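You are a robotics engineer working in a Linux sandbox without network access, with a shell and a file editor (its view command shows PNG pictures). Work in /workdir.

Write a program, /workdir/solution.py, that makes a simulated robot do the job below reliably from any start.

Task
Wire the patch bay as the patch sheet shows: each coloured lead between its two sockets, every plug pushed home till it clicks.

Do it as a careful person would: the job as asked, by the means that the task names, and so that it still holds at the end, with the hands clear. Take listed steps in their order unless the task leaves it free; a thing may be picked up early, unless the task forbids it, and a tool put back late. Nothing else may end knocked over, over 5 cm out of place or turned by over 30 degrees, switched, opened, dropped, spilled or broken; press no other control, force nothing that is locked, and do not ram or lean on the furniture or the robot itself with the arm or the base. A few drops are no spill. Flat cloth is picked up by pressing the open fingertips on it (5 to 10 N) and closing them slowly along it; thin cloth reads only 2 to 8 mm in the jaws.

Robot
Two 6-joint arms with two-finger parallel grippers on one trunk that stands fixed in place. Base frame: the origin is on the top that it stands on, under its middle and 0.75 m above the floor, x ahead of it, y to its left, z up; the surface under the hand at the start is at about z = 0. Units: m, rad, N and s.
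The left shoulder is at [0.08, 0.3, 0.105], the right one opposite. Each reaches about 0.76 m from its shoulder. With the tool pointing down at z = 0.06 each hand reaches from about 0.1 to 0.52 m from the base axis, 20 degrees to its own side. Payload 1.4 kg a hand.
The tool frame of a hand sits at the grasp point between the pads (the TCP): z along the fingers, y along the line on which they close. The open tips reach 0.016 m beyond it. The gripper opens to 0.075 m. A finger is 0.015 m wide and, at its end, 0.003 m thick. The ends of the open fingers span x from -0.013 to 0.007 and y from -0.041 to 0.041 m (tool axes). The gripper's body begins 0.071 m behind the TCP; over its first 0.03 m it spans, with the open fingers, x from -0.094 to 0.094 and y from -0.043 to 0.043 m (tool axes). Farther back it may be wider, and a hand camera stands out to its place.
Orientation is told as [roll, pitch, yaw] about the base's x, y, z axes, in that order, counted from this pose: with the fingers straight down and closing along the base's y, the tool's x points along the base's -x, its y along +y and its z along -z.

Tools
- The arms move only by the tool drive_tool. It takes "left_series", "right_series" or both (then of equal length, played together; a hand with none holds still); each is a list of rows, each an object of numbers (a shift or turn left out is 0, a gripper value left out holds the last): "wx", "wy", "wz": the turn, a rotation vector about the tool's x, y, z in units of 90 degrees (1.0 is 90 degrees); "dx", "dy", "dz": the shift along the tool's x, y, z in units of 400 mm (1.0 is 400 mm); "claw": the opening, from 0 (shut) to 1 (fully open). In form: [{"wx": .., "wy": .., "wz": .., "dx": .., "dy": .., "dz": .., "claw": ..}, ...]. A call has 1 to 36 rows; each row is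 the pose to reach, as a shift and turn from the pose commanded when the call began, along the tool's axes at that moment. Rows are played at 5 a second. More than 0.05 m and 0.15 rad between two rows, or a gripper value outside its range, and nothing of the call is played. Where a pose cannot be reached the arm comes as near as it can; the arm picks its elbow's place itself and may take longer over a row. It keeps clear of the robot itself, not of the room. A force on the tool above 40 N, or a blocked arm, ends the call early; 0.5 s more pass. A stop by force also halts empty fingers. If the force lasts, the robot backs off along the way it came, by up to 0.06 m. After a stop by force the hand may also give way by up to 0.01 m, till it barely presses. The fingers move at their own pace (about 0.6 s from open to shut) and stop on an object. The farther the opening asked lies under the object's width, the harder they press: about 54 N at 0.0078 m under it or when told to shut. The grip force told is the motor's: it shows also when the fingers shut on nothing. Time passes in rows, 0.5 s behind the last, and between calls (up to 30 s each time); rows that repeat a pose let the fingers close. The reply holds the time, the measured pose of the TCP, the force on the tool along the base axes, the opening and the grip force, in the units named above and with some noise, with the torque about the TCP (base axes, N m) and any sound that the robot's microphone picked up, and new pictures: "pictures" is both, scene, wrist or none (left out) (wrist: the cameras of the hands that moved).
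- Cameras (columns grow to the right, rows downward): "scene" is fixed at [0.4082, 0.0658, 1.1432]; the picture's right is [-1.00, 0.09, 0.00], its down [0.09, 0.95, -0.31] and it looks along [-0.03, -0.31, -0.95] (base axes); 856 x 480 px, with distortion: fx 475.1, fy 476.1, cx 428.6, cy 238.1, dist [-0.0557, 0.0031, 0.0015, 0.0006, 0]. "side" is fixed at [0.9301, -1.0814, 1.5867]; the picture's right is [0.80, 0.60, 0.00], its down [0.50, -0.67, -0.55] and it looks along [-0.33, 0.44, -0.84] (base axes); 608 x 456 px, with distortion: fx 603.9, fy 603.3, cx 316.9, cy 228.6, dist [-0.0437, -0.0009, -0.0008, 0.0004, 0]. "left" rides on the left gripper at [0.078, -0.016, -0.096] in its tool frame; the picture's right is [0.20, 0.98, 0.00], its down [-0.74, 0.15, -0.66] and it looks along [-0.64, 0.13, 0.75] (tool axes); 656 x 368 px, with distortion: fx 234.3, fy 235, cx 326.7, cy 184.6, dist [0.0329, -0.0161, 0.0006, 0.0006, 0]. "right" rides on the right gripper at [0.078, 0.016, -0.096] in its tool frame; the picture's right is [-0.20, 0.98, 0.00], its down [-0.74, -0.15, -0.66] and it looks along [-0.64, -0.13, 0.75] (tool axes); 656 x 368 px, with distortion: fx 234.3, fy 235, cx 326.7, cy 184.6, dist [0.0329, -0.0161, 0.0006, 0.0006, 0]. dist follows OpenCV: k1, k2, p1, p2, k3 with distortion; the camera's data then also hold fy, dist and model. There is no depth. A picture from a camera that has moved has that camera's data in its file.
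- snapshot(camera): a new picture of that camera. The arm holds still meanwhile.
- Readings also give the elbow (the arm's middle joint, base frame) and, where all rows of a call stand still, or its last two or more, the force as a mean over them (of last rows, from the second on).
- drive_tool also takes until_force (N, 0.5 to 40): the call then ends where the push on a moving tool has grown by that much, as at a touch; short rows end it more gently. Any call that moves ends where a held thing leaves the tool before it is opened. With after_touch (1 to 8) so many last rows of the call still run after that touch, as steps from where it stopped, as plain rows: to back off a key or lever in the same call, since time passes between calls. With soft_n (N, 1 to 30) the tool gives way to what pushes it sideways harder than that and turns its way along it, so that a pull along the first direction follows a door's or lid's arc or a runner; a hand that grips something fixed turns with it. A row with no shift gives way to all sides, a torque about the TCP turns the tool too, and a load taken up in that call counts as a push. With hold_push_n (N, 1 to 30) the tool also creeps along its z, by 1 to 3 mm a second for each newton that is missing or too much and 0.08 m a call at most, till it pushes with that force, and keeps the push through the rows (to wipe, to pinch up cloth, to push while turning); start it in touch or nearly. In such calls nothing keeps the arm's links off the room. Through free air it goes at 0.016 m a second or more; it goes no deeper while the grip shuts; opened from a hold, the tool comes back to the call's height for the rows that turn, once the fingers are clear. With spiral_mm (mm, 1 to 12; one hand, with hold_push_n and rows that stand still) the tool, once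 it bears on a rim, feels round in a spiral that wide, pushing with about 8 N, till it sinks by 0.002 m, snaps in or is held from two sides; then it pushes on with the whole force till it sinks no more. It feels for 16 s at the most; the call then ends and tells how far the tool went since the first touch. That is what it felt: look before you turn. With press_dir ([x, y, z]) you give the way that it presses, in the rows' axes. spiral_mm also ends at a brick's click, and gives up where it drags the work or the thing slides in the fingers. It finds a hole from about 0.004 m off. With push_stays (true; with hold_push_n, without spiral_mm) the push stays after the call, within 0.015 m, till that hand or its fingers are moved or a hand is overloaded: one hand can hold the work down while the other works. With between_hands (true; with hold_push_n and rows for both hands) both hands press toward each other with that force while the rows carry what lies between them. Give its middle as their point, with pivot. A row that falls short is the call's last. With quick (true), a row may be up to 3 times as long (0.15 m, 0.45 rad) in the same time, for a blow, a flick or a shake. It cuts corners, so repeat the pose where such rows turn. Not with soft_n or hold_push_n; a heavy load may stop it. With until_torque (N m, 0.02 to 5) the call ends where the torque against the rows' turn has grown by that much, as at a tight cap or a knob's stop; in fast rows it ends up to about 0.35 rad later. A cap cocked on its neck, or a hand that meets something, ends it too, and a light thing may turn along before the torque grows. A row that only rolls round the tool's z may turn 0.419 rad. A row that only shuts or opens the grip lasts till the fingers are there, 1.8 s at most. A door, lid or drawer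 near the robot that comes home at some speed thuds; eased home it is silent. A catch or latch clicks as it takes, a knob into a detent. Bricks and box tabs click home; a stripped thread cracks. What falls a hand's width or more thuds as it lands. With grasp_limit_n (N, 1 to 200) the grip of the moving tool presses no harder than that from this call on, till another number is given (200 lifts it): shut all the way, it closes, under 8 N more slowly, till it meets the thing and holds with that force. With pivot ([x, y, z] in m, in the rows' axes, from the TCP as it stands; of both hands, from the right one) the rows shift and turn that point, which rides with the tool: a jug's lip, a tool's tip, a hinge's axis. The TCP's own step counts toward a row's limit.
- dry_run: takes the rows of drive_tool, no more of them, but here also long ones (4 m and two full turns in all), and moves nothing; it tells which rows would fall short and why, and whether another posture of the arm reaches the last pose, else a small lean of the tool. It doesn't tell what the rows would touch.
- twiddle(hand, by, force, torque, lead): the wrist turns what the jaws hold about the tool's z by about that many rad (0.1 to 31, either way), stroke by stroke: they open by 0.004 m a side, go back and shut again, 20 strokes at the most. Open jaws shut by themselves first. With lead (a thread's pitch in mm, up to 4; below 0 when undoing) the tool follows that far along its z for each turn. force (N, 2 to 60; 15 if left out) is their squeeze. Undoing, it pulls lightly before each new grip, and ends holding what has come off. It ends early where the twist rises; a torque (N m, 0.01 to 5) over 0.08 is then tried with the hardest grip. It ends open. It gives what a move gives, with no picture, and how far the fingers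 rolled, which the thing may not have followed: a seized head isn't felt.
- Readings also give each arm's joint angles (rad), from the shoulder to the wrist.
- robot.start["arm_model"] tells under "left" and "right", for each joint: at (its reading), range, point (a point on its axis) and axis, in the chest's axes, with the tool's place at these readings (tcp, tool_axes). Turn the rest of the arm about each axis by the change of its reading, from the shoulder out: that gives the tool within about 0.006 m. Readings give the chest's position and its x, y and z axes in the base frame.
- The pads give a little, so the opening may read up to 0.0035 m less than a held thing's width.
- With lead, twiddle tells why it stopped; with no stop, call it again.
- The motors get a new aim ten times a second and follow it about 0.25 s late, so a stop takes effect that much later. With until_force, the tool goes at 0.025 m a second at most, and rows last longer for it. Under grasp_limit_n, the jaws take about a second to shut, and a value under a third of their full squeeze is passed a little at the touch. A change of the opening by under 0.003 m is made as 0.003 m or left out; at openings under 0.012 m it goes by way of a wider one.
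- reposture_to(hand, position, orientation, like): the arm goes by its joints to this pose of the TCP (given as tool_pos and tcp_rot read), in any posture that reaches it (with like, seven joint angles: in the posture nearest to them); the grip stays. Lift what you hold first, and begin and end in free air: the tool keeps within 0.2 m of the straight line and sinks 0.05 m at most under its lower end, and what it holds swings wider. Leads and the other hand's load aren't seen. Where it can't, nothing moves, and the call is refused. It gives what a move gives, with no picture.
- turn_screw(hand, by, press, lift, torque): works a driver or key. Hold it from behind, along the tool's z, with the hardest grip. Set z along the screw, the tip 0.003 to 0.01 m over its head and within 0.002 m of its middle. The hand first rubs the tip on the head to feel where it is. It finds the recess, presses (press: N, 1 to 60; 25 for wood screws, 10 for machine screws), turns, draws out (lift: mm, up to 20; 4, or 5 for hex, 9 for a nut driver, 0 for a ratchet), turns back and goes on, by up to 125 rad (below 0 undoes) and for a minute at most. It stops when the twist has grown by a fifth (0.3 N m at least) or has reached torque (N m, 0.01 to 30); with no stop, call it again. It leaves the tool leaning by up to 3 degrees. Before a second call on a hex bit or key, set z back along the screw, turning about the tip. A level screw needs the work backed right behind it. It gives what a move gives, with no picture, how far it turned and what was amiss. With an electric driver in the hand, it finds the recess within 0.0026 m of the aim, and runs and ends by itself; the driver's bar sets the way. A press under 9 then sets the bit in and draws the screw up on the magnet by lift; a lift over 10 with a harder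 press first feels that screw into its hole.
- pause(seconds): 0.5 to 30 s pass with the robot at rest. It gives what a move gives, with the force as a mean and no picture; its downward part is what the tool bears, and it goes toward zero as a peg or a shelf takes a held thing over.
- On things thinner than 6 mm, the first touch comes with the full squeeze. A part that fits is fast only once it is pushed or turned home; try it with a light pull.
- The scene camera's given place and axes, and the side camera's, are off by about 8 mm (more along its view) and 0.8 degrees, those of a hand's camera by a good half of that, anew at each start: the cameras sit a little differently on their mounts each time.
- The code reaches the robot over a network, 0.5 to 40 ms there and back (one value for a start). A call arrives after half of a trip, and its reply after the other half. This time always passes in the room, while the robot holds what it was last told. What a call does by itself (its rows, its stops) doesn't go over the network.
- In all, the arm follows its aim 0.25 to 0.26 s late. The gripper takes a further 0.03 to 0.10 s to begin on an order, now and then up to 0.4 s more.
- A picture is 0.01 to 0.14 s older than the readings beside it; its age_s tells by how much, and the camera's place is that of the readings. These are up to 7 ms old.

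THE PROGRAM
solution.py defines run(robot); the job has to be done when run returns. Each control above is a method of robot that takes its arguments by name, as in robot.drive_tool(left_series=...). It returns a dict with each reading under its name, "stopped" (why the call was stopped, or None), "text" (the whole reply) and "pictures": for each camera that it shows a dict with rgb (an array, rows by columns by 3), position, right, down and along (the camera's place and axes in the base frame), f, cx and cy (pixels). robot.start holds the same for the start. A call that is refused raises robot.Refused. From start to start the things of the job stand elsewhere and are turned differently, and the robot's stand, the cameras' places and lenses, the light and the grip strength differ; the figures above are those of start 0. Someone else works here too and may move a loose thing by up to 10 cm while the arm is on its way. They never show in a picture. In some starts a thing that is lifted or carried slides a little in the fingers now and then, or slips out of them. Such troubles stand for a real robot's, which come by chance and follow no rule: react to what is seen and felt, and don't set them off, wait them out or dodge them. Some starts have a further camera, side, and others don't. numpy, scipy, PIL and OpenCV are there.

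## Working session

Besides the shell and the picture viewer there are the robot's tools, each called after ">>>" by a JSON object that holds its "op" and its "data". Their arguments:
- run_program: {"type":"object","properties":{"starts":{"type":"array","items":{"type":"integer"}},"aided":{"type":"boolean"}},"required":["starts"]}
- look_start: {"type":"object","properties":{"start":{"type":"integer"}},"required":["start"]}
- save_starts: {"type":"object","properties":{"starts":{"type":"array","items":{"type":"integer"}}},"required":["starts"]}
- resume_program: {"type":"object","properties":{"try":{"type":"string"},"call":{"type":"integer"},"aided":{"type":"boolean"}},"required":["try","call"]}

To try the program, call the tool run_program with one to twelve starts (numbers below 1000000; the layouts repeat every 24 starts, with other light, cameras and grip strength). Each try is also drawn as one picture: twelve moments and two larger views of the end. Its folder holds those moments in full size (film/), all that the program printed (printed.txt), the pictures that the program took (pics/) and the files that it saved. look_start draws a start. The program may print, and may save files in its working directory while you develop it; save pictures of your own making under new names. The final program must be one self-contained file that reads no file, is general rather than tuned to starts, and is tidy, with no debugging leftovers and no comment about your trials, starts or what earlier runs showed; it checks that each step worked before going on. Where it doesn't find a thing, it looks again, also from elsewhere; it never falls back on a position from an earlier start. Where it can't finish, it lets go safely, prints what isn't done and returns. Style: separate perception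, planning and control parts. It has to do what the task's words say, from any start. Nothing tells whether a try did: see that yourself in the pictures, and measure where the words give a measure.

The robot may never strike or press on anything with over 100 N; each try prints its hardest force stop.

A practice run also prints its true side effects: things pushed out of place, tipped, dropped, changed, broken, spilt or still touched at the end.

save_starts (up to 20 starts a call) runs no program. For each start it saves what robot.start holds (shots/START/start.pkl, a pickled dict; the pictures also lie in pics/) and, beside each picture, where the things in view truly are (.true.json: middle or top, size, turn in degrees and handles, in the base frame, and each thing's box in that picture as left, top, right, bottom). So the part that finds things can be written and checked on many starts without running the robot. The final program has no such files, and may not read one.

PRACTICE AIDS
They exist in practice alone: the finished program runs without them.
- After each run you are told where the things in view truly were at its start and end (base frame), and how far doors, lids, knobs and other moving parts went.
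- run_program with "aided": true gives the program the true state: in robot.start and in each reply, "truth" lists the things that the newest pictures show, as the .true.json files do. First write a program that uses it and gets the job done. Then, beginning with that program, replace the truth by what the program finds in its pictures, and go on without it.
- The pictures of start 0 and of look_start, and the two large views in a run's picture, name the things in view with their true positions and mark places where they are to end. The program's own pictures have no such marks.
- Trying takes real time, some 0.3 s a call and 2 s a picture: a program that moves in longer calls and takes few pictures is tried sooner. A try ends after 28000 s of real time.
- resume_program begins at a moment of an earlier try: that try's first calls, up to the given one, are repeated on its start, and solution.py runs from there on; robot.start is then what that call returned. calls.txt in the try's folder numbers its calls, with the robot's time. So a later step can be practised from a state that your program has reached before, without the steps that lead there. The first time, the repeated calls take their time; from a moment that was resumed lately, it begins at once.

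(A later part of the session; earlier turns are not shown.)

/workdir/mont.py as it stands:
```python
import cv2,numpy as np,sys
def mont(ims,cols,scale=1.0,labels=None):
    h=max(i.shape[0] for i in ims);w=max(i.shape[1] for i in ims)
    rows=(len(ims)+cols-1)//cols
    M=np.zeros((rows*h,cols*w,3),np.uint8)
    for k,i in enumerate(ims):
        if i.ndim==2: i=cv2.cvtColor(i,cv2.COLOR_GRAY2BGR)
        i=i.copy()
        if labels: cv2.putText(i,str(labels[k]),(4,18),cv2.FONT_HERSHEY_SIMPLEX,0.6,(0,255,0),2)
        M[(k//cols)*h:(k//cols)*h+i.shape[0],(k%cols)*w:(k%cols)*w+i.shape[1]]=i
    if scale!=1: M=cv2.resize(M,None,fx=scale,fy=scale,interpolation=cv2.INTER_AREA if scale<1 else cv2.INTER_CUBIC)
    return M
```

View /workdir/v/r.png

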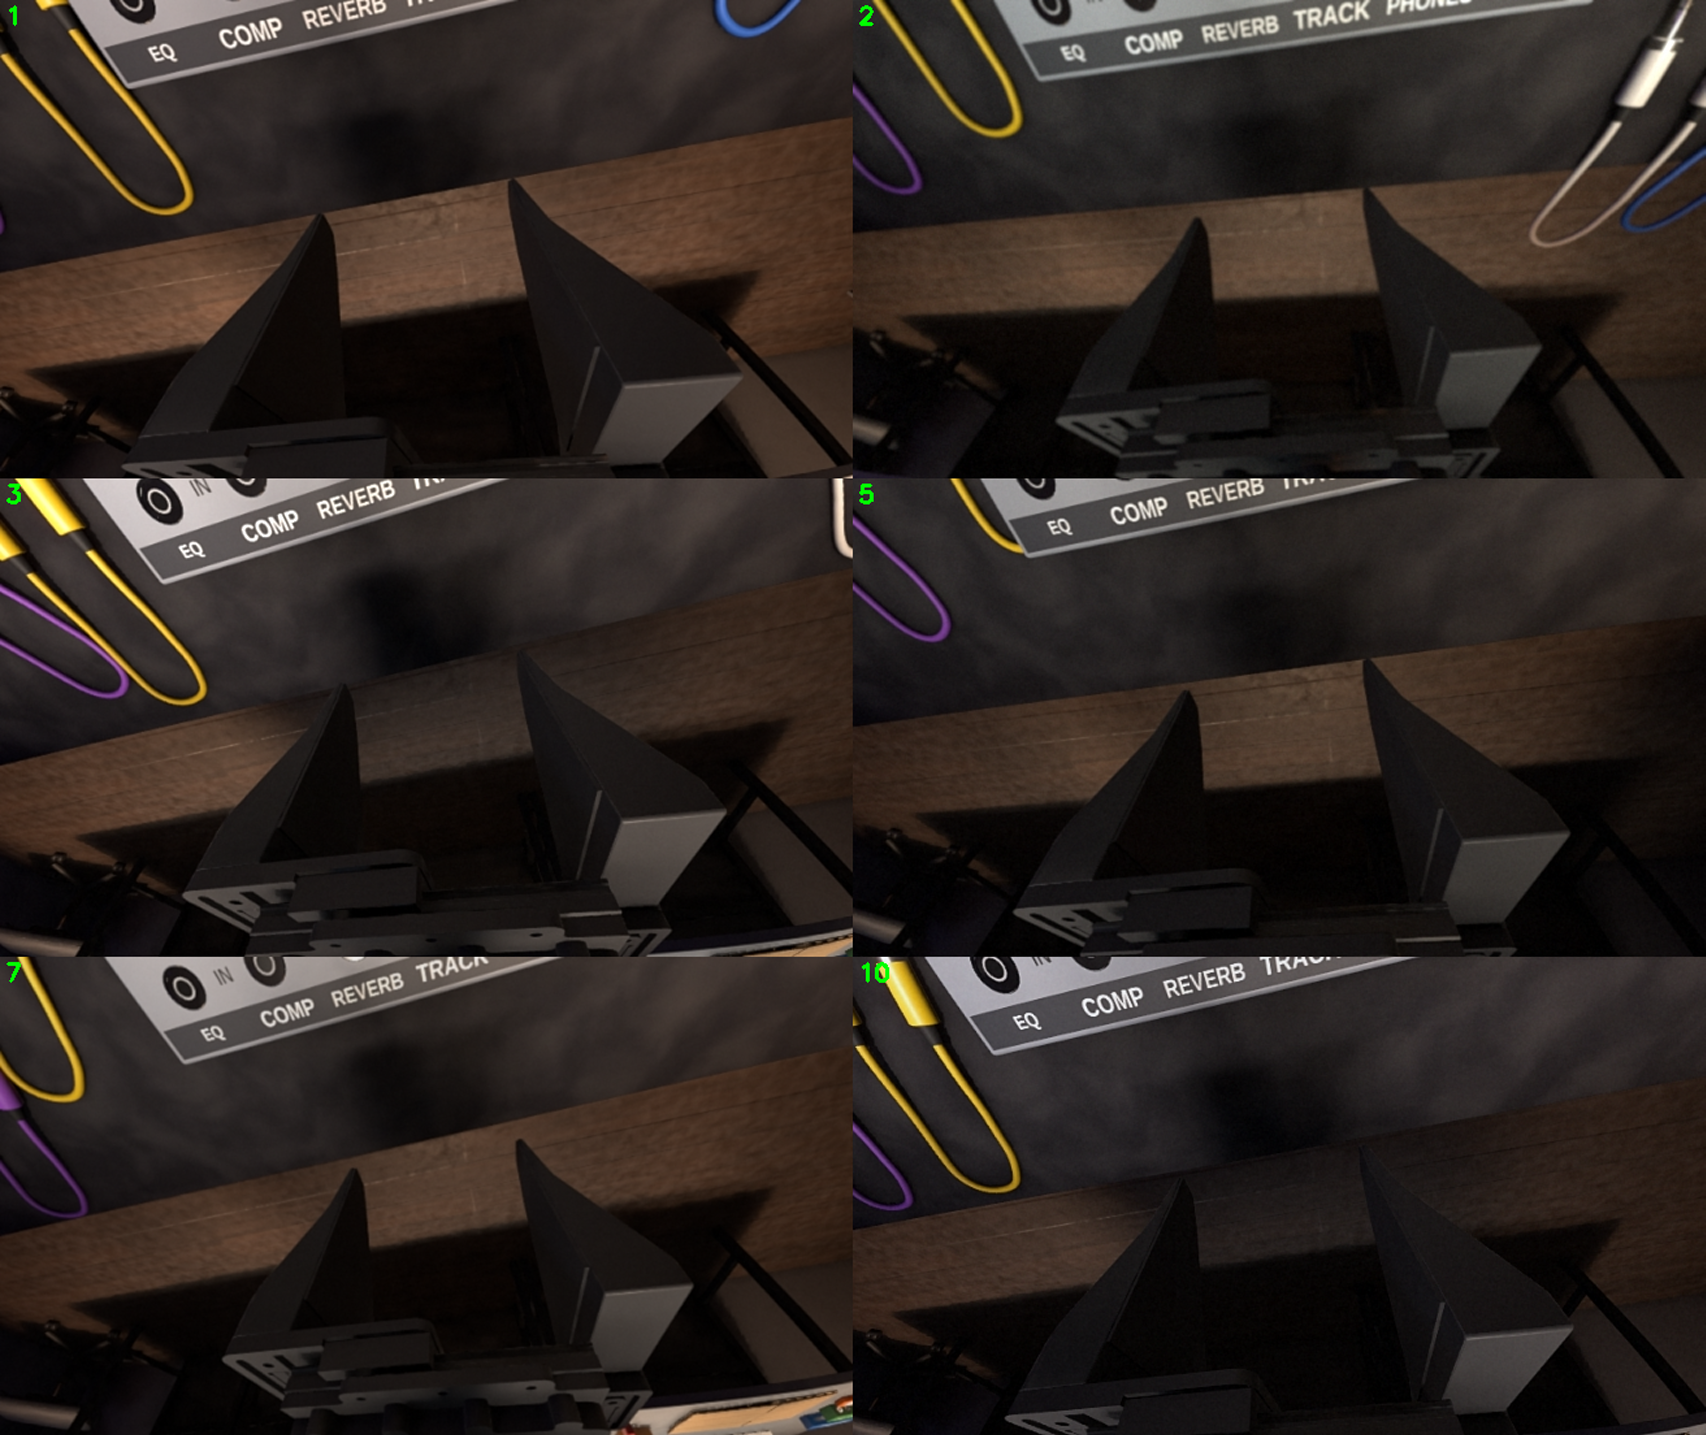

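View /workdir/v/sheet.png

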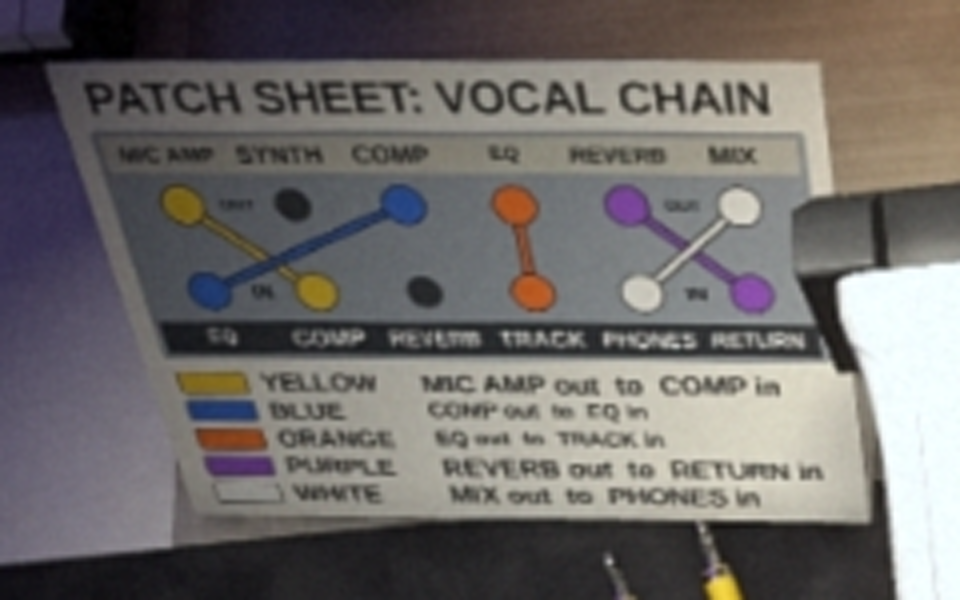

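```bash
cd /workdir; cat > kin0.py <<'E'
import numpy as np, pickle, json, glob
from scipy.spatial.transform import Rotation as Rot
def rv(v): return Rot.from_rotvec(v).as_matrix()
IDX=[0,1,3,4,5,6]
class Arm:
    def __init__(s,start,side):
        m=start['arm_model'][side]
        c=np.array(start['chest position'])
        s.at=np.array(m['at'])[IDX]; s.rng=np.array(m['range'])[IDX]
        s.pt=np.array(m['point'])[IDX]+c; s.ax=np.array(m['axis'])[IDX]
        s.ax/=np.linalg.norm(s.ax,axis=1)[:,None]
        s.p=np.array(m['tcp'])+c; s.R=np.array(m['tool_axes']).T
    def fk(s,q,full=False):
        R=np.eye(3);t=np.zeros(3);P=[];A=[]
        for i in range(6):
            P.append(R@s.pt[i]+t);A.append(R@s.ax[i])
            Ri=rv(s.ax[i]*(q[i]-s.at[i]))
            t=t+R@(s.pt[i]-Ri@s.pt[i]);R=R@Ri
        p=R@s.p+t
        if full: return p,R@s.R,np.array(P),np.array(A)
        return p,R@s.R
    def ik(s,p,R,q,n=40):
        q=np.array(q,float)
        for _ in range(n):
            p0,R0,P,A=s.fk(q,True)
            e=np.r_[p-p0,0.2*Rot.from_matrix(R@R0.T).as_rotvec()]
            if np.linalg.norm(e)<1e-4: break
            J=np.vstack([np.cross(A,p0-P).T,0.2*A.T])
            dq=np.linalg.solve(J.T@J+1e-4*np.eye(6),J.T@e)
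            dq*=min(1,0.5/np.abs(dq).max())
            q=np.clip(q+dq,s.rng[:,0],s.rng[:,1])
        return q,np.linalg.norm(e)
def things(s):
    T={}
    for f in glob.glob(f'/workdir/shots/{s}/pics/*.true.json'):
        for t in json.load(open(f))['things']:
            T[(t['name'],tuple(t['centre']))]=t
    return [T[k] for k in sorted(T)]
E
python3 - <<'E'
from kin0 import *
st=pickle.load(open('shots/0/start.pkl','rb'))
A={s:Arm(st,s) for s in('left','right')}
np.set_printoptions(precision=4,suppress=True)
for s,a in A.items():
    q=np.array([0,0,np.pi/2,0,np.pi/2,0]);p,R,P,X=a.fk(q,True);print(s,p,R,P,X,sep='\n')
for s in range(0,24,2):
    o=[]
    for t in things(s):
        if 'plug' not in t['name']: continue
        y=np.radians(t['yaw']);d=np.array([-np.sin(y),np.cos(y),0])
        c=np.array(t['centre'])-0.005*d
        r=''
        for side in('right','left'):
            a=A[side];best=-1
            for tilt in range(0,75,5):
                T=np.radians(tilt);z=d*np.sin(T)+np.array([0,0,-np.cos(T)]);x=d*np.cos(T)+np.array([0,0,np.sin(T)])
                R=np.c_[x,np.cross(z,x),z]
                az=np.arctan2(c[1]-a.pt[0][1],c[0]-a.pt[0][0])*a.ax[0][2]
                q,e=a.ik(c,R,[az,0.5,1.3,1.2,1.57,0])
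                if e<1e-3: best=tilt
            r+=f'{best}/'
        o.append(t['name'][0]+r)
    print(s,*o)
E
```

```text
left
[0.5651 0.2999 0.385 ]
[[-0.0001  0.      1.    ]
 [ 0.      1.      0.    ]
 [-1.     -0.     -0.0001]]
[[0.0599 0.2999 0.0641]
 [0.0799 0.2998 0.105 ]
 [0.0799 0.2998 0.3691]
 [0.3249 0.2998 0.429 ]
 [0.3989 0.2999 0.4685]
 [0.4342 0.2998 0.429 ]]
[[ 0.      0.     -1.    ]
 [ 0.      1.      0.    ]
 [ 0.      1.      0.    ]
 [ 0.      1.      0.    ]
 [ 0.0001 -0.      1.    ]
 [-1.     -0.      0.0001]]
right
[ 0.5651 -0.3001  0.3851]
[[ 0.0001 -0.0001  1.0001]
 [-0.      1.      0.0001]
 [-1.      0.      0.0001]]
[[ 0.0599 -0.3001  0.0641]
 [ 0.0799 -0.3001  0.105 ]
 [ 0.0799 -0.3001  0.369 ]
 [ 0.3248 -0.3001  0.4291]
 [ 0.3988 -0.3     0.4686]
 [ 0.4341 -0.3001  0.4291]]
[[ 0.      0.      1.    ]
 [-0.0001  1.      0.    ]
 [-0.0001  1.     -0.    ]
 [-0.0001  1.     -0.    ]
 [ 0.0001  0.     -1.    ]
 [ 1.      0.0001  0.0001]]
0 b30/20/ b20/25/ o45/50/ o35/55/ p20/-1/ p5/-1/ w40/70/ w40/70/ y35/-1/ y35/-1/
2 b20/10/ b0/10/ o45/35/ o5/35/ p25/-1/ p30/-1/ w20/-1/ w15/0/ y45/-1/ y50/-1/
4 b55/15/ b45/15/ o-1/35/ o0/30/ p20/-1/ p10/-1/ w45/70/ w45/70/ y30/-1/ y30/-1/
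6 b25/50/ b30/45/ o0/25/ o-1/25/ p5/-1/ p10/-1/ w50/50/ w50/40/ y65/-1/ y60/-1/
8 b5/50/ b15/45/ o-1/45/ o-1/40/ p35/-1/ p30/-1/ w60/35/ w55/45/ y40/-1/ y40/-1/
10 b25/50/ b30/45/ o-1/55/ o-1/50/ p20/-1/ p25/-1/ w60/20/ w60/30/ y30/-1/ y30/-1/
12 b15/35/ b20/30/ o-1/70/ o0/65/ p50/-1/ p40/-1/ w70/15/ w70/20/ y45/-1/ y45/-1/
14 b20/5/ b0/10/ o25/40/ o30/35/ p25/-1/ p30/-1/ w45/70/ w45/70/ y45/-1/ y45/-1/
16 b25/40/ b30/40/ o70/50/ o60/50/ p25/-1/ p30/-1/ w50/70/ w55/65/ y40/-1/ y35/-1/
18 b15/60/ b20/55/ o-1/35/ o-1/30/ p5/-1/ p5/-1/ w45/70/ w45/70/ y25/-1/ y30/-1/
20 b55/20/ b45/20/ o0/70/ o25/65/ p25/-1/ p25/-1/ w50/70/ w55/60/ y30/-1/ y30/-1/
22 b25/70/ b30/70/ o-1/40/ o10/35/ p40/-1/ p30/-1/ w55/50/ w60/30/ y35/-1/ y30/-1/
```

```bash
cd /workdir; cat > lib0.py <<'E'
import numpy as np, pickle, time
from scipy.spatial.transform import Rotation as Rot
np.set_printoptions(precision=4,suppress=True,linewidth=160)
def rv(v): return Rot.from_rotvec(v).as_matrix()
def logr(R): return Rot.from_matrix(R).as_rotvec()
DOWN=np.diag([-1.,1,-1])
def ori(yaw=0,tilt=0,roll=0):
    # tilt>0: fingers point toward the side opposite the camera (camera low)
    return rv([0,0,np.radians(yaw)])@rv([0,-np.radians(tilt),0])@rv([np.radians(roll),0,0])@DOWN
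class Hand:
    def __init__(s,robot,side):
        s.robot=robot;s.side=side;s.r=robot.start;s.log=[]
        s.cp,s.cR=s.pose()
    def pose(s):
        return np.array(s.r[s.side+'_tool_pos']),Rot.from_euler('xyz',s.r[s.side+'_tcp_rot']).as_matrix()@DOWN
    def rows(s,way,claw=None):
        out=[]
        for p,R in way:
            d=s.cR.T@(p-s.cp)/0.4;w=logr(s.cR.T@R)/(np.pi/2)
            row=dict(dx=d[0],dy=d[1],dz=d[2],wx=w[0],wy=w[1],wz=w[2])
            if claw is not None: row['claw']=claw
            out.append({k:float(v) for k,v in row.items()})
        return out
    def go(s,p=None,R=None,claw=None,step=0.03,astep=0.12,hold=0,n=None,tag='',**kw):
        p=s.cp if p is None else np.array(p,float);R=s.cR if R is None else R
        w=logr(s.cR.T@R)
        n=n or max(1,int(np.ceil(np.linalg.norm(p-s.cp)/step)),int(np.ceil(np.linalg.norm(w)/astep)))
        way=[(s.cp+(p-s.cp)*k/n,s.cR@rv(w*k/n)) for k in range(1,n+1)]+[(p,R)]*hold
        t=time.time()
        s.r=s.robot.drive_tool(**{s.side+'_series':s.rows(way,claw)},**kw)
        s.cp,s.cR=p,R
        mp,mR=s.pose()
        print(f"[{tag}] t={s.r['clock']:.1f} cmd={p} err={(mp-p)*1000} rerr={np.degrees(logr(mR@R.T)).round(1)} F={s.r[s.side+'_force']} w={s.r[s.side+'_width']} g={s.r[s.side+'_grasp_force']} stop={s.r['stopped']} real={time.time()-t:.1f}")
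        if s.r['stopped']: print(s.r['text']); s.cp,s.cR=mp,mR
        return s.r
def show_truth(r,key):
    for t in r.get('truth',[]) if isinstance(r.get('truth'),list) else r.get('truth',{}).get('things',[]):
        if key in t['name']: print('   ',t)
E
cat > e1.py <<'E'
def run(robot):
    h=Hand(robot,'right')
    print(type(robot.start['truth']), str(robot.start['truth'])[:600]); print([a for a in dir(robot) if not a.startswith('_')])
    h.go([0.28,-0.6,0.18],ori(),tag='up')
    r=h.go([0.33,-0.29,0.16],ori(),pictures='both',tag='bay');print(r['text']);print(r.keys())
    h.go([0.30,-0.29,0.10],ori(0,-10),pictures='wrist',tag='bay')
    h.go([0.30,-0.36,0.09],ori(0,0),pictures='wrist',tag='bay')
    h.go([0.30,-0.22,0.09],ori(0,0),pictures='wrist',tag='bay')
    h.go([0.28,-0.29,0.10],ori(0,25),pictures='wrist',tag='bay')
    c=np.array([0.262,-0.479,0.007]);y=np.radians(70);d=np.array([-np.sin(y),np.cos(y),0])
    g=c-0.008*d
    h.go(g+[0,0,0.09],ori(-20,0),claw=0.5,pictures='wrist',tag='over')
    h.go(g+[0,0,0.04],pictures='wrist',tag='over')
    h.go(g+[0,0,-0.01],step=0.004,until_force=6,pictures='wrist',tag='down')
    h.go(claw=0,hold=3,pictures='wrist',tag='grip')
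    for z in (0.06,0.15,0.3):
        r=h.go([g[0],g[1],z],pictures='both',tag='lift');show_truth(r,'yellow')
    robot.snapshot(camera='side')
    r=h.go([0.3,-0.45,0.3],ori(0,45),pictures='both',tag='tilt');show_truth(r,'yellow')
    r=h.go([0.35,-0.45,0.3],ori(0,90),pictures='both',tag='tilt');show_truth(r,'yellow')
    robot.snapshot(camera='side')
    r=h.go([0.3,-0.45,0.3],ori(0,20),pictures='both',tag='tilt');show_truth(r,'yellow')
    r=h.go(claw=0,hold=5,grasp_limit_n=1,pictures='both',tag='loose');show_truth(r,'yellow')
E
cat lib0.py e1.py > solution.py
```

```text
(no output)
```

>>> {"op": "run_program", "data": {"starts": [0], "aided": true}}

```text
start 0: the program ran to its end; ended at 28 s after 19 calls; force stops 0; side effects: pb yellow lead b is still touched; picture: runs/003_start0/film.png
truly, at the start (base frame, m): purple patch lead middle [0.471, -0.582, 0.0]; purple jack plug middle [0.386, -0.638, 0.007], turned 109.0 degrees; purple jack plug middle [0.37, -0.593, 0.007], turned 109.0 degrees; yellow patch lead middle [0.346, -0.536, 0.004]; yellow jack plug middle [0.245, -0.524, 0.007], turned 69.0 degrees; yellow jack plug middle [0.262, -0.479, 0.007], turned 70.0 degrees; white patch lead middle [0.282, -0.039, 0.004]; white jack plug middle [0.205, -0.106, 0.007], turned 118.0 degrees; white jack plug middle [0.183, -0.064, 0.007], turned 118.0 degrees; blue patch lead middle [0.397, 0.014, 0.004]; blue jack plug middle [0.295, 0.008, 0.007], turned 80.0 degrees; blue jack plug middle [0.304, 0.055, 0.007], turned 79.0 degrees; orange patch lead middle [0.285, 0.09, 0.004]; orange jack plug middle [0.183, 0.075, 0.007], turned 83.0 degrees; orange jack plug middle [0.189, 0.122, 0.007], turned 83.0 degrees; patch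 sheet middle [0.11, -0.58, 0.107], turned 89.0 degrees
truly, at the end (base frame, m): purple patch lead middle [0.473, -0.585, 0.0]; purple jack plug middle [0.386, -0.637, 0.007], turned 109.0 degrees; purple jack plug middle [0.375, -0.602, 0.007], turned 114.0 degrees; yellow patch lead middle [0.44, -0.469, 0.154]; yellow jack plug middle [0.413, -0.487, 0.036], turned 145.0 degrees; yellow jack plug middle [0.327, -0.452, 0.161], turned 96.0 degrees; white patch lead middle [0.282, -0.039, 0.004]; white jack plug middle [0.205, -0.106, 0.007], turned 118.0 degrees; white jack plug middle [0.183, -0.064, 0.007], turned 118.0 degrees; blue patch lead middle [0.397, 0.014, 0.004]; blue jack plug middle [0.295, 0.008, 0.007], turned 80.0 degrees; blue jack plug middle [0.304, 0.055, 0.007], turned 79.0 degrees; orange patch lead middle [0.285, 0.09, 0.004]; orange jack plug middle [0.183, 0.075, 0.007], turned 83.0 degrees; orange jack plug middle [0.189, 0.122, 0.007], turned 83.0 degrees; patch sheet middle [0.11, -0.58, 0.107], turned 89.0 degrees
40.9] rerr=[-0.1  0.7 -0.3] F=[1.9, -0.2, 0.2] w=0.0051 g=54.4 stop=None real=4.6
    {'name': 'yellow patch lead', 'centre': [0.424, -0.464, 0.174], 'corners': [[0.346, -0.45, 0.201], [0.461, -0.473, 0.171], [0.462, -0.467, 0.189], [0.346, -0.45, 0.201]], 'top_z': 0.219}
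    {'name': 'yellow jack plug', 'centre': [0.422, -0.483, 0.038], 'size': [0.014, 0.014, 0.077], 'yaw': 165.0, 'tilt': 9, 'foot_top_z': [-0.001, 0.078]}
    {'name': 'yellow jack plug', 'centre': [0.321, -0.451, 0.173], 'size': [0.014, 0.014, 0.077], 'yaw': 98.0, 'tilt': 41, 'foot_top_z': [0.139, 0.207]}
[tilt] t=22.1 cmd=[ 0.35 -0.45  0.3 ] err=[  -0.9   -2.1 -139.6] rerr=[-0.1  0.4 -0.3] F=[-0.1, 1.5, 0.6] w=0.0051 g=54.6 stop=None real=4.5
    {'name': 'yellow patch lead', 'centre': [0.377, -0.502, 0.231], 'corners': [[0.352, -0.451, 0.228], [0.391, -0.537, 0.24], [0.392, -0.537, 0.246], [0.352, -0.451, 0.228]], 'top_z': 0.278}
    {'name': 'yellow jack plug', 'centre': [0.375, -0.501, 0.101], 'size': [0.014, 0.014, 0.077], 'yaw': 111.0, 'tilt': 9, 'foot_top_z': [0.061, 0.14]}
    {'name': 'yellow jack plug', 'centre': [0.354, -0.452, 0.191], 'size': [0.014, 0.014, 0.077], 'yaw': 100.0, 'tilt': 4, 'foot_top_z': [0.151, 0.23]}
[tilt] t=24.9 cmd=[ 0.3  -0.45  0.3 ] err=[  -1.4   -1.4 -139.7] rerr=[-0.3  0.  -0.1] F=[-1.9, 1.4, -2.5] w=0.0051 g=53.7 stop=None real=5.8
    {'name': 'yellow patch lead', 'centre': [0.439, -0.469, 0.155], 'corners': [[0.36, -0.453, 0.177], [0.36, -0.453, 0.177], [0.481, -0.484, 0.157], [0.473, -0.463, 0.184]], 'top_z': 0.188}
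    {'name': 'yellow jack plug', 'centre': [0.413, -0.487, 0.036], 'size': [0.014, 0.014, 0.077], 'yaw': 145.0, 'tilt': 25, 'foot_top_z': [-0.003, 0.074]}
    {'name': 'yellow jack plug', 'centre': [0.325, -0.453, 0.162], 'size': [0.014, 0.014, 0.077], 'yaw': 95.0, 'tilt': 66, 'foot_top_z': [0.139, 0.185]}
[loose] t=27.6 cmd=[ 0.3  -0.45  0.3 ] err=[  -1.3   -1.8 -140.3] rerr=[-0.2  0.2 -0.1] F=[-1.2, 2.0, -1.5] w=0.0059 g=5.0 stop=None real=5.5
    {'name': 'yellow patch lead', 'centre': [0.44, -0.469, 0.154], 'corners': [[0.361, -0.451, 0.176], [0.361, -0.451, 0.176], [0.481, -0.483, 0.157], [0.474, -0.462, 0.183]], 'top_z': 0.187}
    {'name': 'yellow jack plug', 'centre': [0.413, -0.487, 0.036], 'size': [0.014, 0.014, 0.077], 'yaw': 145.0, 'tilt': 25, 'foot_top_z': [-0.003, 0.074]}
    {'name': 'yellow jack plug', 'centre': [0.327, -0.452, 0.161], 'size': [0.014, 0.014, 0.077], 'yaw': 96.0, 'tilt': 66, 'foot_top_z': [0.138, 0.185]}
```

```bash
cd /workdir; ls -R runs/003_start0 | head -90; cat runs/003_start0/printed.txt | cut -c1-260 | head -70; cat runs/003_start0/calls.txt | cut -c1-200
```

```text
runs/003_start0:
calls.txt
film
film.png
pics
printed.txt
solution.py

runs/003_start0/film:
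00_0s.png
01_4s.png
02_9s.png
03_15s.png
04_16s.png
05_17s.png
06_18s.png
07_20s.png
08_22s.png
09_25s.png
10_28s.png
11_28s.png

runs/003_start0/pics:
000_left.json
000_left.png
000_right.json
000_right.png
000_scene.json
000_scene.png
000_side.json
000_side.png
002_right.json
002_right.png
002_scene.json
002_scene.png
003_right.json
003_right.png
004_right.json
004_right.png
005_right.json
005_right.png
006_right.json
006_right.png
008_right.json
008_right.png
009_right.json
009_right.png
010_right.json
010_right.png
011_right.json
011_right.png
013_right.json
013_right.png
013_scene.json
013_scene.png
014_right.json
014_right.png
014_scene.json
014_scene.png
015_right.json
015_right.png
015_scene.json
015_scene.png
016_side.json
016_side.png
017_right.json
017_right.png
017_scene.json
017_scene.png
018_right.json
018_right.png
018_scene.json
018_scene.png
019_side.json
019_side.png
020_right.json
020_right.png
020_scene.json
020_scene.png
021_right.json
021_right.png
021_scene.json
021_scene.png
<class 'list'> [{'name': 'purple patch lead', 'centre': [0.471, -0.582, 0.0], 'corners': [[0.406, -0.58, 0.007], [0.422, -0.626, 0.007], [0.52, -0.586, -0.007], [0.506, -0.551, -0.003]], 'top_z': 0.007}, {'name': 'purple jack plug', 'centre': [0.386, -0.638, 0
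['Refused', 'start']
[up] t=1.2 cmd=[ 0.28 -0.6   0.18] err=[-37.2 -11.4 -25.9] rerr=[-0.7  0.1 -0.2] F=[-0.8, 0.5, -1.4] w=0.075 g=0.0 stop=None real=1.2
[bay] t=3.9 cmd=[ 0.33 -0.29  0.16] err=[-35.8 -10.3 -29. ] rerr=[ 0.1 -0.3  0. ] F=[0.9, -0.4, 1.3] w=0.075 g=0.0 stop=None real=4.7
clock: 3.9
left_tool_pos: [0.3973, 0.2967, 0.1099]
left_tcp_rot: [-0.003, 0.022, 0.0]
left_force: [-0.6, 0.0, -0.2]
left_wrist_torque: [0.03, 0.02, 0.03]
left_width: 0.075
left_grasp_force: 0.0
left_joint angles: [0.007, 0.449, 0.0, 1.337, 1.379, 1.567, 0.007]
left_elbow: [0.195, 0.2989, 0.3431]
right_tool_pos: [0.2942, -0.3003, 0.131]
right_tcp_rot: [0.002, -0.005, 0.0]
right_force: [0.9, -0.4, 1.3]
right_wrist_torque: [0.03, -0.02, 0.06]
right_width: 0.075
right_grasp_force: 0.0
right_joint angles: [-0.002, 0.017, 0.0, 1.784, 1.335, 1.569, -0.002]
right_elbow: [0.084, -0.3002, 0.3691]
right joints allow a turn about the tool's z of: [2.094, -2.094]
chest position: [-0.0001, -0.0001, 0.105]
chest axes: [[1.0, 0.0, 0.0], [0.0, 1.0, 0.0], [0.0, 0.0, 1.0]]
dict_keys(['stopped', 'text', 'clock', 'left_tool_pos', 'left_tcp_rot', 'left_force', 'left_wrist_torque', 'left_width', 'left_grasp_force', 'left_joint angles', 'left_elbow', 'right_tool_pos', 'right_tcp_rot', 'right_force', 'right_wrist_torque', 'right_width
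[bay] t=5.1 cmd=[ 0.3  -0.29  0.1 ] err=[-36.9 -12.6 -29.7] rerr=[-0.6  0.   0.1] F=[0.4, -0.7, 0.2] w=0.075 g=0.1 stop=None real=1.4
[bay] t=6.2 cmd=[ 0.3  -0.36  0.09] err=[-34.9 -10.3 -28.4] rerr=[-0.8  0.2 -0.4] F=[-1.2, 1.1, -0.4] w=0.075 g=0.0 stop=None real=1.4
[bay] t=7.8 cmd=[ 0.3  -0.22  0.09] err=[-34.5 -30.4 -25.3] rerr=[-4.9 -2.   0.4] F=[0.1, -7.2, 6.1] w=0.0743 g=0.2 stop=None real=1.7
[bay] t=9.1 cmd=[ 0.28 -0.29  0.1 ] err=[-33.9   0.3 -31.5] rerr=[-0.6  4.2 -0.3] F=[0.7, 1.7, 0.8] w=0.075 g=0.0 stop=None real=1.9
[over] t=11.2 cmd=[ 0.2695 -0.4817  0.097 ] err=[-33.0175  -0.1638 -30.4   ] rerr=[-0.7  3.9  0.1] F=[-2.4, 1.8, -1.0] w=0.038 g=0.1 stop=None real=2.5
[over] t=12.1 cmd=[ 0.2695 -0.4817  0.047 ] err=[-36.1175   0.5362 -28.5   ] rerr=[-0.7  4.   0.1] F=[1.1, -1.5, 3.5] w=0.038 g=0.1 stop=None real=1.3
[down] t=13.4 cmd=[ 0.2695 -0.4817 -0.003 ] err=[-37.5175   1.4362  22.1   ] rerr=[-0.4  4.2 -0.1] F=[0.1, -0.3, 0.7] w=0.038 g=0.0 stop=stopped in row 4 (right hand): the force on the tool changed by as much as was asked; the commanded pose now lies on the ro
clock: 13.4
left_tool_pos: [0.3973, 0.2965, 0.1098]
left_tcp_rot: [-0.003, 0.022, 0.0]
left_force: [-0.2, -0.3, -0.2]
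left_wrist_torque: [-0.01, 0.01, -0.01]
left_width: 0.075
left_grasp_force: 0.1
left_joint angles: [0.007, 0.449, 0.0, 1.337, 1.377, 1.567, 0.009]
left_elbow: [0.195, 0.2989, 0.3431]
right_tool_pos: [0.232, -0.4803, 0.0191]
right_tcp_rot: [-0.031, 0.067, -0.351]
right_force: [0.1, -0.3, 0.7]
right_wrist_torque: [0.02, 0.02, 0.02]
right_width: 0.038
right_grasp_force: 0.0
right_joint angles: [-0.712, 0.202, 0.0, 2.049, 0.941, 1.623, -0.361]
right_elbow: [0.1151, -0.348, 0.3638]
right joints allow a turn about the tool's z of: [2.618, -1.745]
chest position: [-0.0001, -0.0001, 0.105]
chest axes: [[1.0, 0.0, 0.0], [0.0, 1.0, 0.0], [0.0, 0.0, 1.0]]
stopped in row 4 (right hand): the force on the tool changed by as much as was asked; the commanded pose now lies on the row's line, as far along as the tool got
[grip] t=15.0 cmd=[ 0.232  -0.4803  0.0191] err=[-0.9 -0.6  0.2] rerr=[ 0.   0.1 -0. ] F=[-0.1, 0.6, 0.0] w=0.0051 g=54.5 stop=None real=2.5
[lift] t=15.9 cmd=[ 0.2695 -0.4817  0.06  ] err=[-3.0175 -0.3638 -1.2   ] rerr=[-0.   0.2  0.1] F=[-2.8, 1.5, -1.3] w=0.0051 g=54.0 stop=None real=3.4
    {'name': 'yellow patch lead', 'centre': [0.364, -0.549, 0.018], 'corners': [[0.292, -0.542, 0.007], [0.397, -0.584, 0.004], [0.411, -0.557, 0.018], [0.328, -0.505, 0.047]], 'top_z': 0.047}
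    {'name': 'yellow jack plug', 'centre': [0.257, -0.526, 0.007], 'size': [0.014, 0.014, 0.077], 'yaw': 66.0, 'tilt': 90, 'foot_top_z': [-0.002, 0.016]}
    {'name': 'yellow jack plug', 'centre': [0.292, -0.493, 0.047], 'size': [0.014, 0.014, 0.077], 'yaw': 71.0, 'tilt': 89, 'foot_top_z': [0.038, 0.055]}
[lift] t=17.1 cmd=[ 0.2695 -0.4817  0.15  ] err=[-1.1175 -2.0638 -2.2   ] rerr=[ 0.1  0.6 -0.1] F=[-2.5, 2.6, -1.9] w=0.0051 g=54.1 stop=None real=3.3
    {'name': 'yellow patch lead', 'centre': [0.381, -0.534, 0.073], 'corners': [[0.319, -0.543, 0.014], [0.423, -0.546, 0.058], [0.423, -0.533, 0.084], [0.33, -0.507, 0.136]], 'top_z': 0.136}
    {'name': 'yellow jack plug', 'centre': [0.283, -0.537, 0.009], 'size': [0.014, 0.014, 0.077], 'yaw': 108.0, 'tilt': 81, 'foot_top_z': [-0.006, 0.023]}
    {'name': 'yellow jack plug', 'centre': [0.294, -0.495, 0.135], 'size': [0.014, 0.014, 0.077], 'yaw': 71.0, 'tilt': 90, 'foot_top_z': [0.127, 0.144]}
[lift] t=17.9 cmd=[ 0.2695 -0.4817  0.3   ] err=[  -0.0175   -2.6638 -138.8   ] rerr=[-0.2  0.1 -0.1] F=[-0.9, 0.4, -1.4] w=0.0051 g=54.4 stop=None real=2.5
    {'name': 'yellow patch lead', 'centre': [0.383, -0.53, 0.081], 'corners': [[0.325, -0.541, 0.014], [0.425, -0.537, 0.066], [0.424, -0.529, 0.088], [0.331, -0.508, 0.149]], 'top_z': 0.149}
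    {'name': 'yellow jack plug', 'centre': [0.289, -0.537, 0.009], 'size': [0.014, 0.014, 0.077], 'yaw': 132.0, 'tilt': 81, 'foot_top_z': [-0.005, 0.022]}
    {'name': 'yellow jack plug', 'centre': [0.295, -0.496, 0.149], 'size': [0.014, 0.014, 0.077], 'yaw': 71.0, 'tilt': 89, 'foot_top_z': [0.14, 0.158]}
[tilt] t=20.1 cmd=[ 0.3  -0.45  0.3 ] err=[  -2.1    0.3 -140.9] rerr=[-0.1  0.7 -0.3] F=[1.9, -0.2, 0.2] w=0.0051 g=54.4 stop=None real=4.6
    {'name': 'yellow patch lead', 'centre': [0.424, -0.464, 0.174], 'corners': [[0.346, -0.45, 0.201], [0.461, -0.473, 0.171], [0.462, -0.467, 0.189], [0.346, -0.45, 0.201]], 'top_z': 0.219}
    {'name': 'yellow jack plug', 'centre': [0.422, -0.483, 0.038], 'size': [0.014, 0.014, 0.077], 'yaw': 165.0, 'tilt': 9, 'foot_top_z': [-0.001, 0.078]}
    {'name': 'yellow jack plug', 'centre': [0.321, -0.451, 0.173], 'size': [0.014, 0.014, 0.077], 'yaw': 98.0, 'tilt': 41, 'foot_top_z': [0.139, 0.207]}
1 1.2 s drive_tool
2 3.9 s drive_tool
3 5.1 s drive_tool
4 6.2 s drive_tool
5 7.8 s drive_tool
6 9.1 s drive_tool
7 11.2 s drive_tool
8 12.1 s drive_tool
9 13.4 s drive_tool
10 15.0 s drive_tool
11 15.9 s drive_tool
12 17.1 s drive_tool
13 17.9 s drive_tool
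14 17.9 s snapshot
15 20.1 s drive_tool
16 22.1 s drive_tool
17 22.1 s snapshot
18 24.9 s drive_tool
19 27.6 s drive_tool
```

View /workdir/runs/003_start0/film.png

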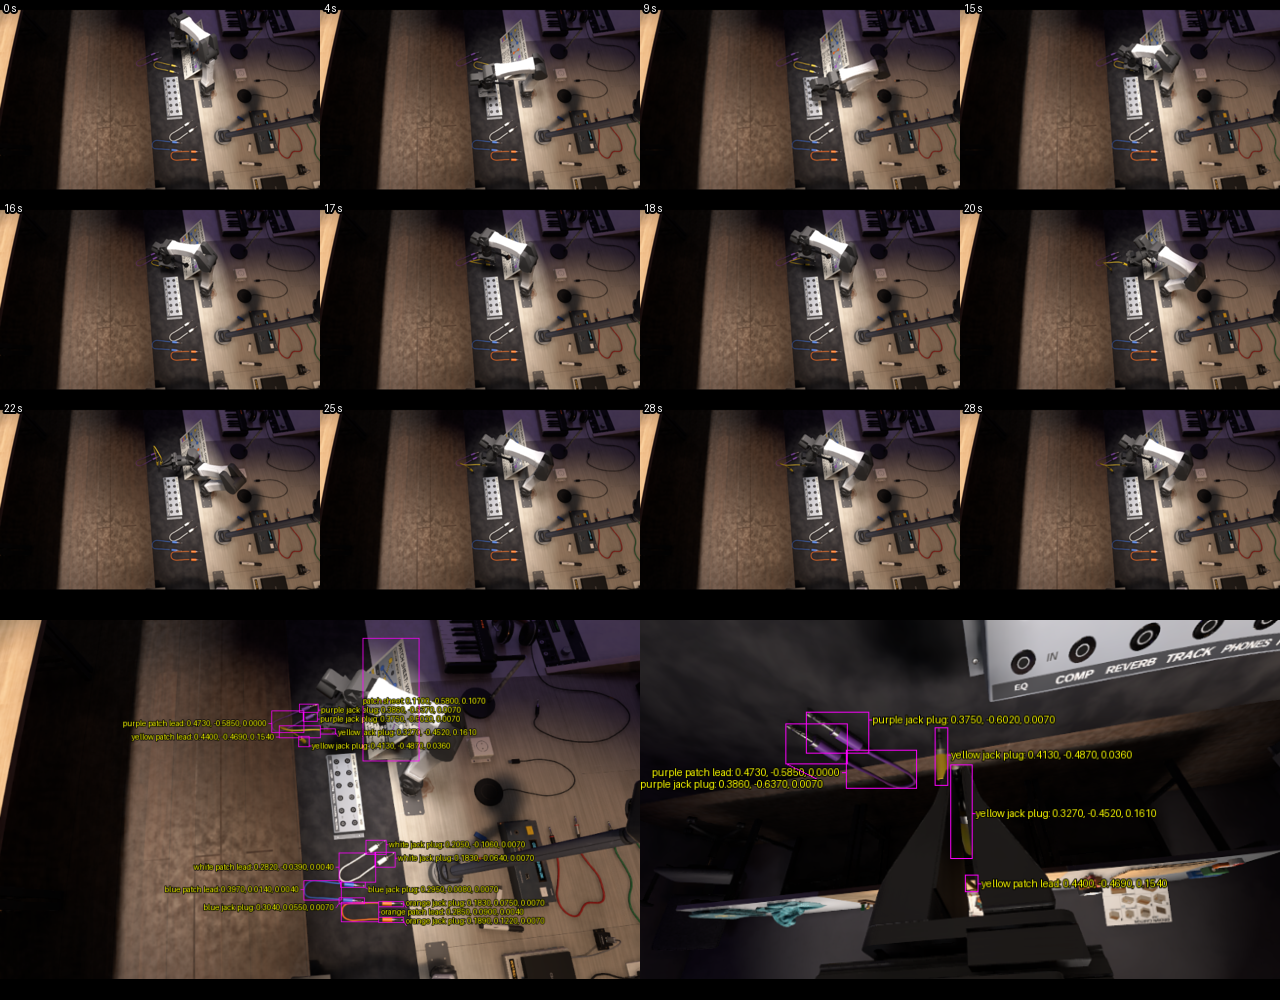

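```bash
cd /workdir; python3 -c "
from mont import *
d='runs/003_start0/pics/'
n=['002','003','004','006','008','010']
cv2.imwrite('v/a.png',mont([cv2.imread(d+k+'_right.png') for k in n],2,1.3,n))
a=[cv2.resize(cv2.imread(d+k+'_side.png')[130:380,130:400],None,fx=3,fy=3,interpolation=cv2.INTER_CUBIC) for k in ['016','019']]
cv2.imwrite('v/b.png',mont(a,2))
"; cat runs/003_start0/pics/002_right.json
```

```text
{"position": [0.2151, -0.2847, 0.2265], "right": [0.2035, 0.9791, 0.0015], "down": [0.7359, -0.154, 0.6594], "along": [0.6458, -0.1331, -0.7518], "f": 234.3, "cx": 326.7, "cy": 184.6, "fy": 235.0, "dist": [0.0329, -0.0161, 0.0006, 0.0006, 0], "model": "radial", "age_s": 0.115}
```

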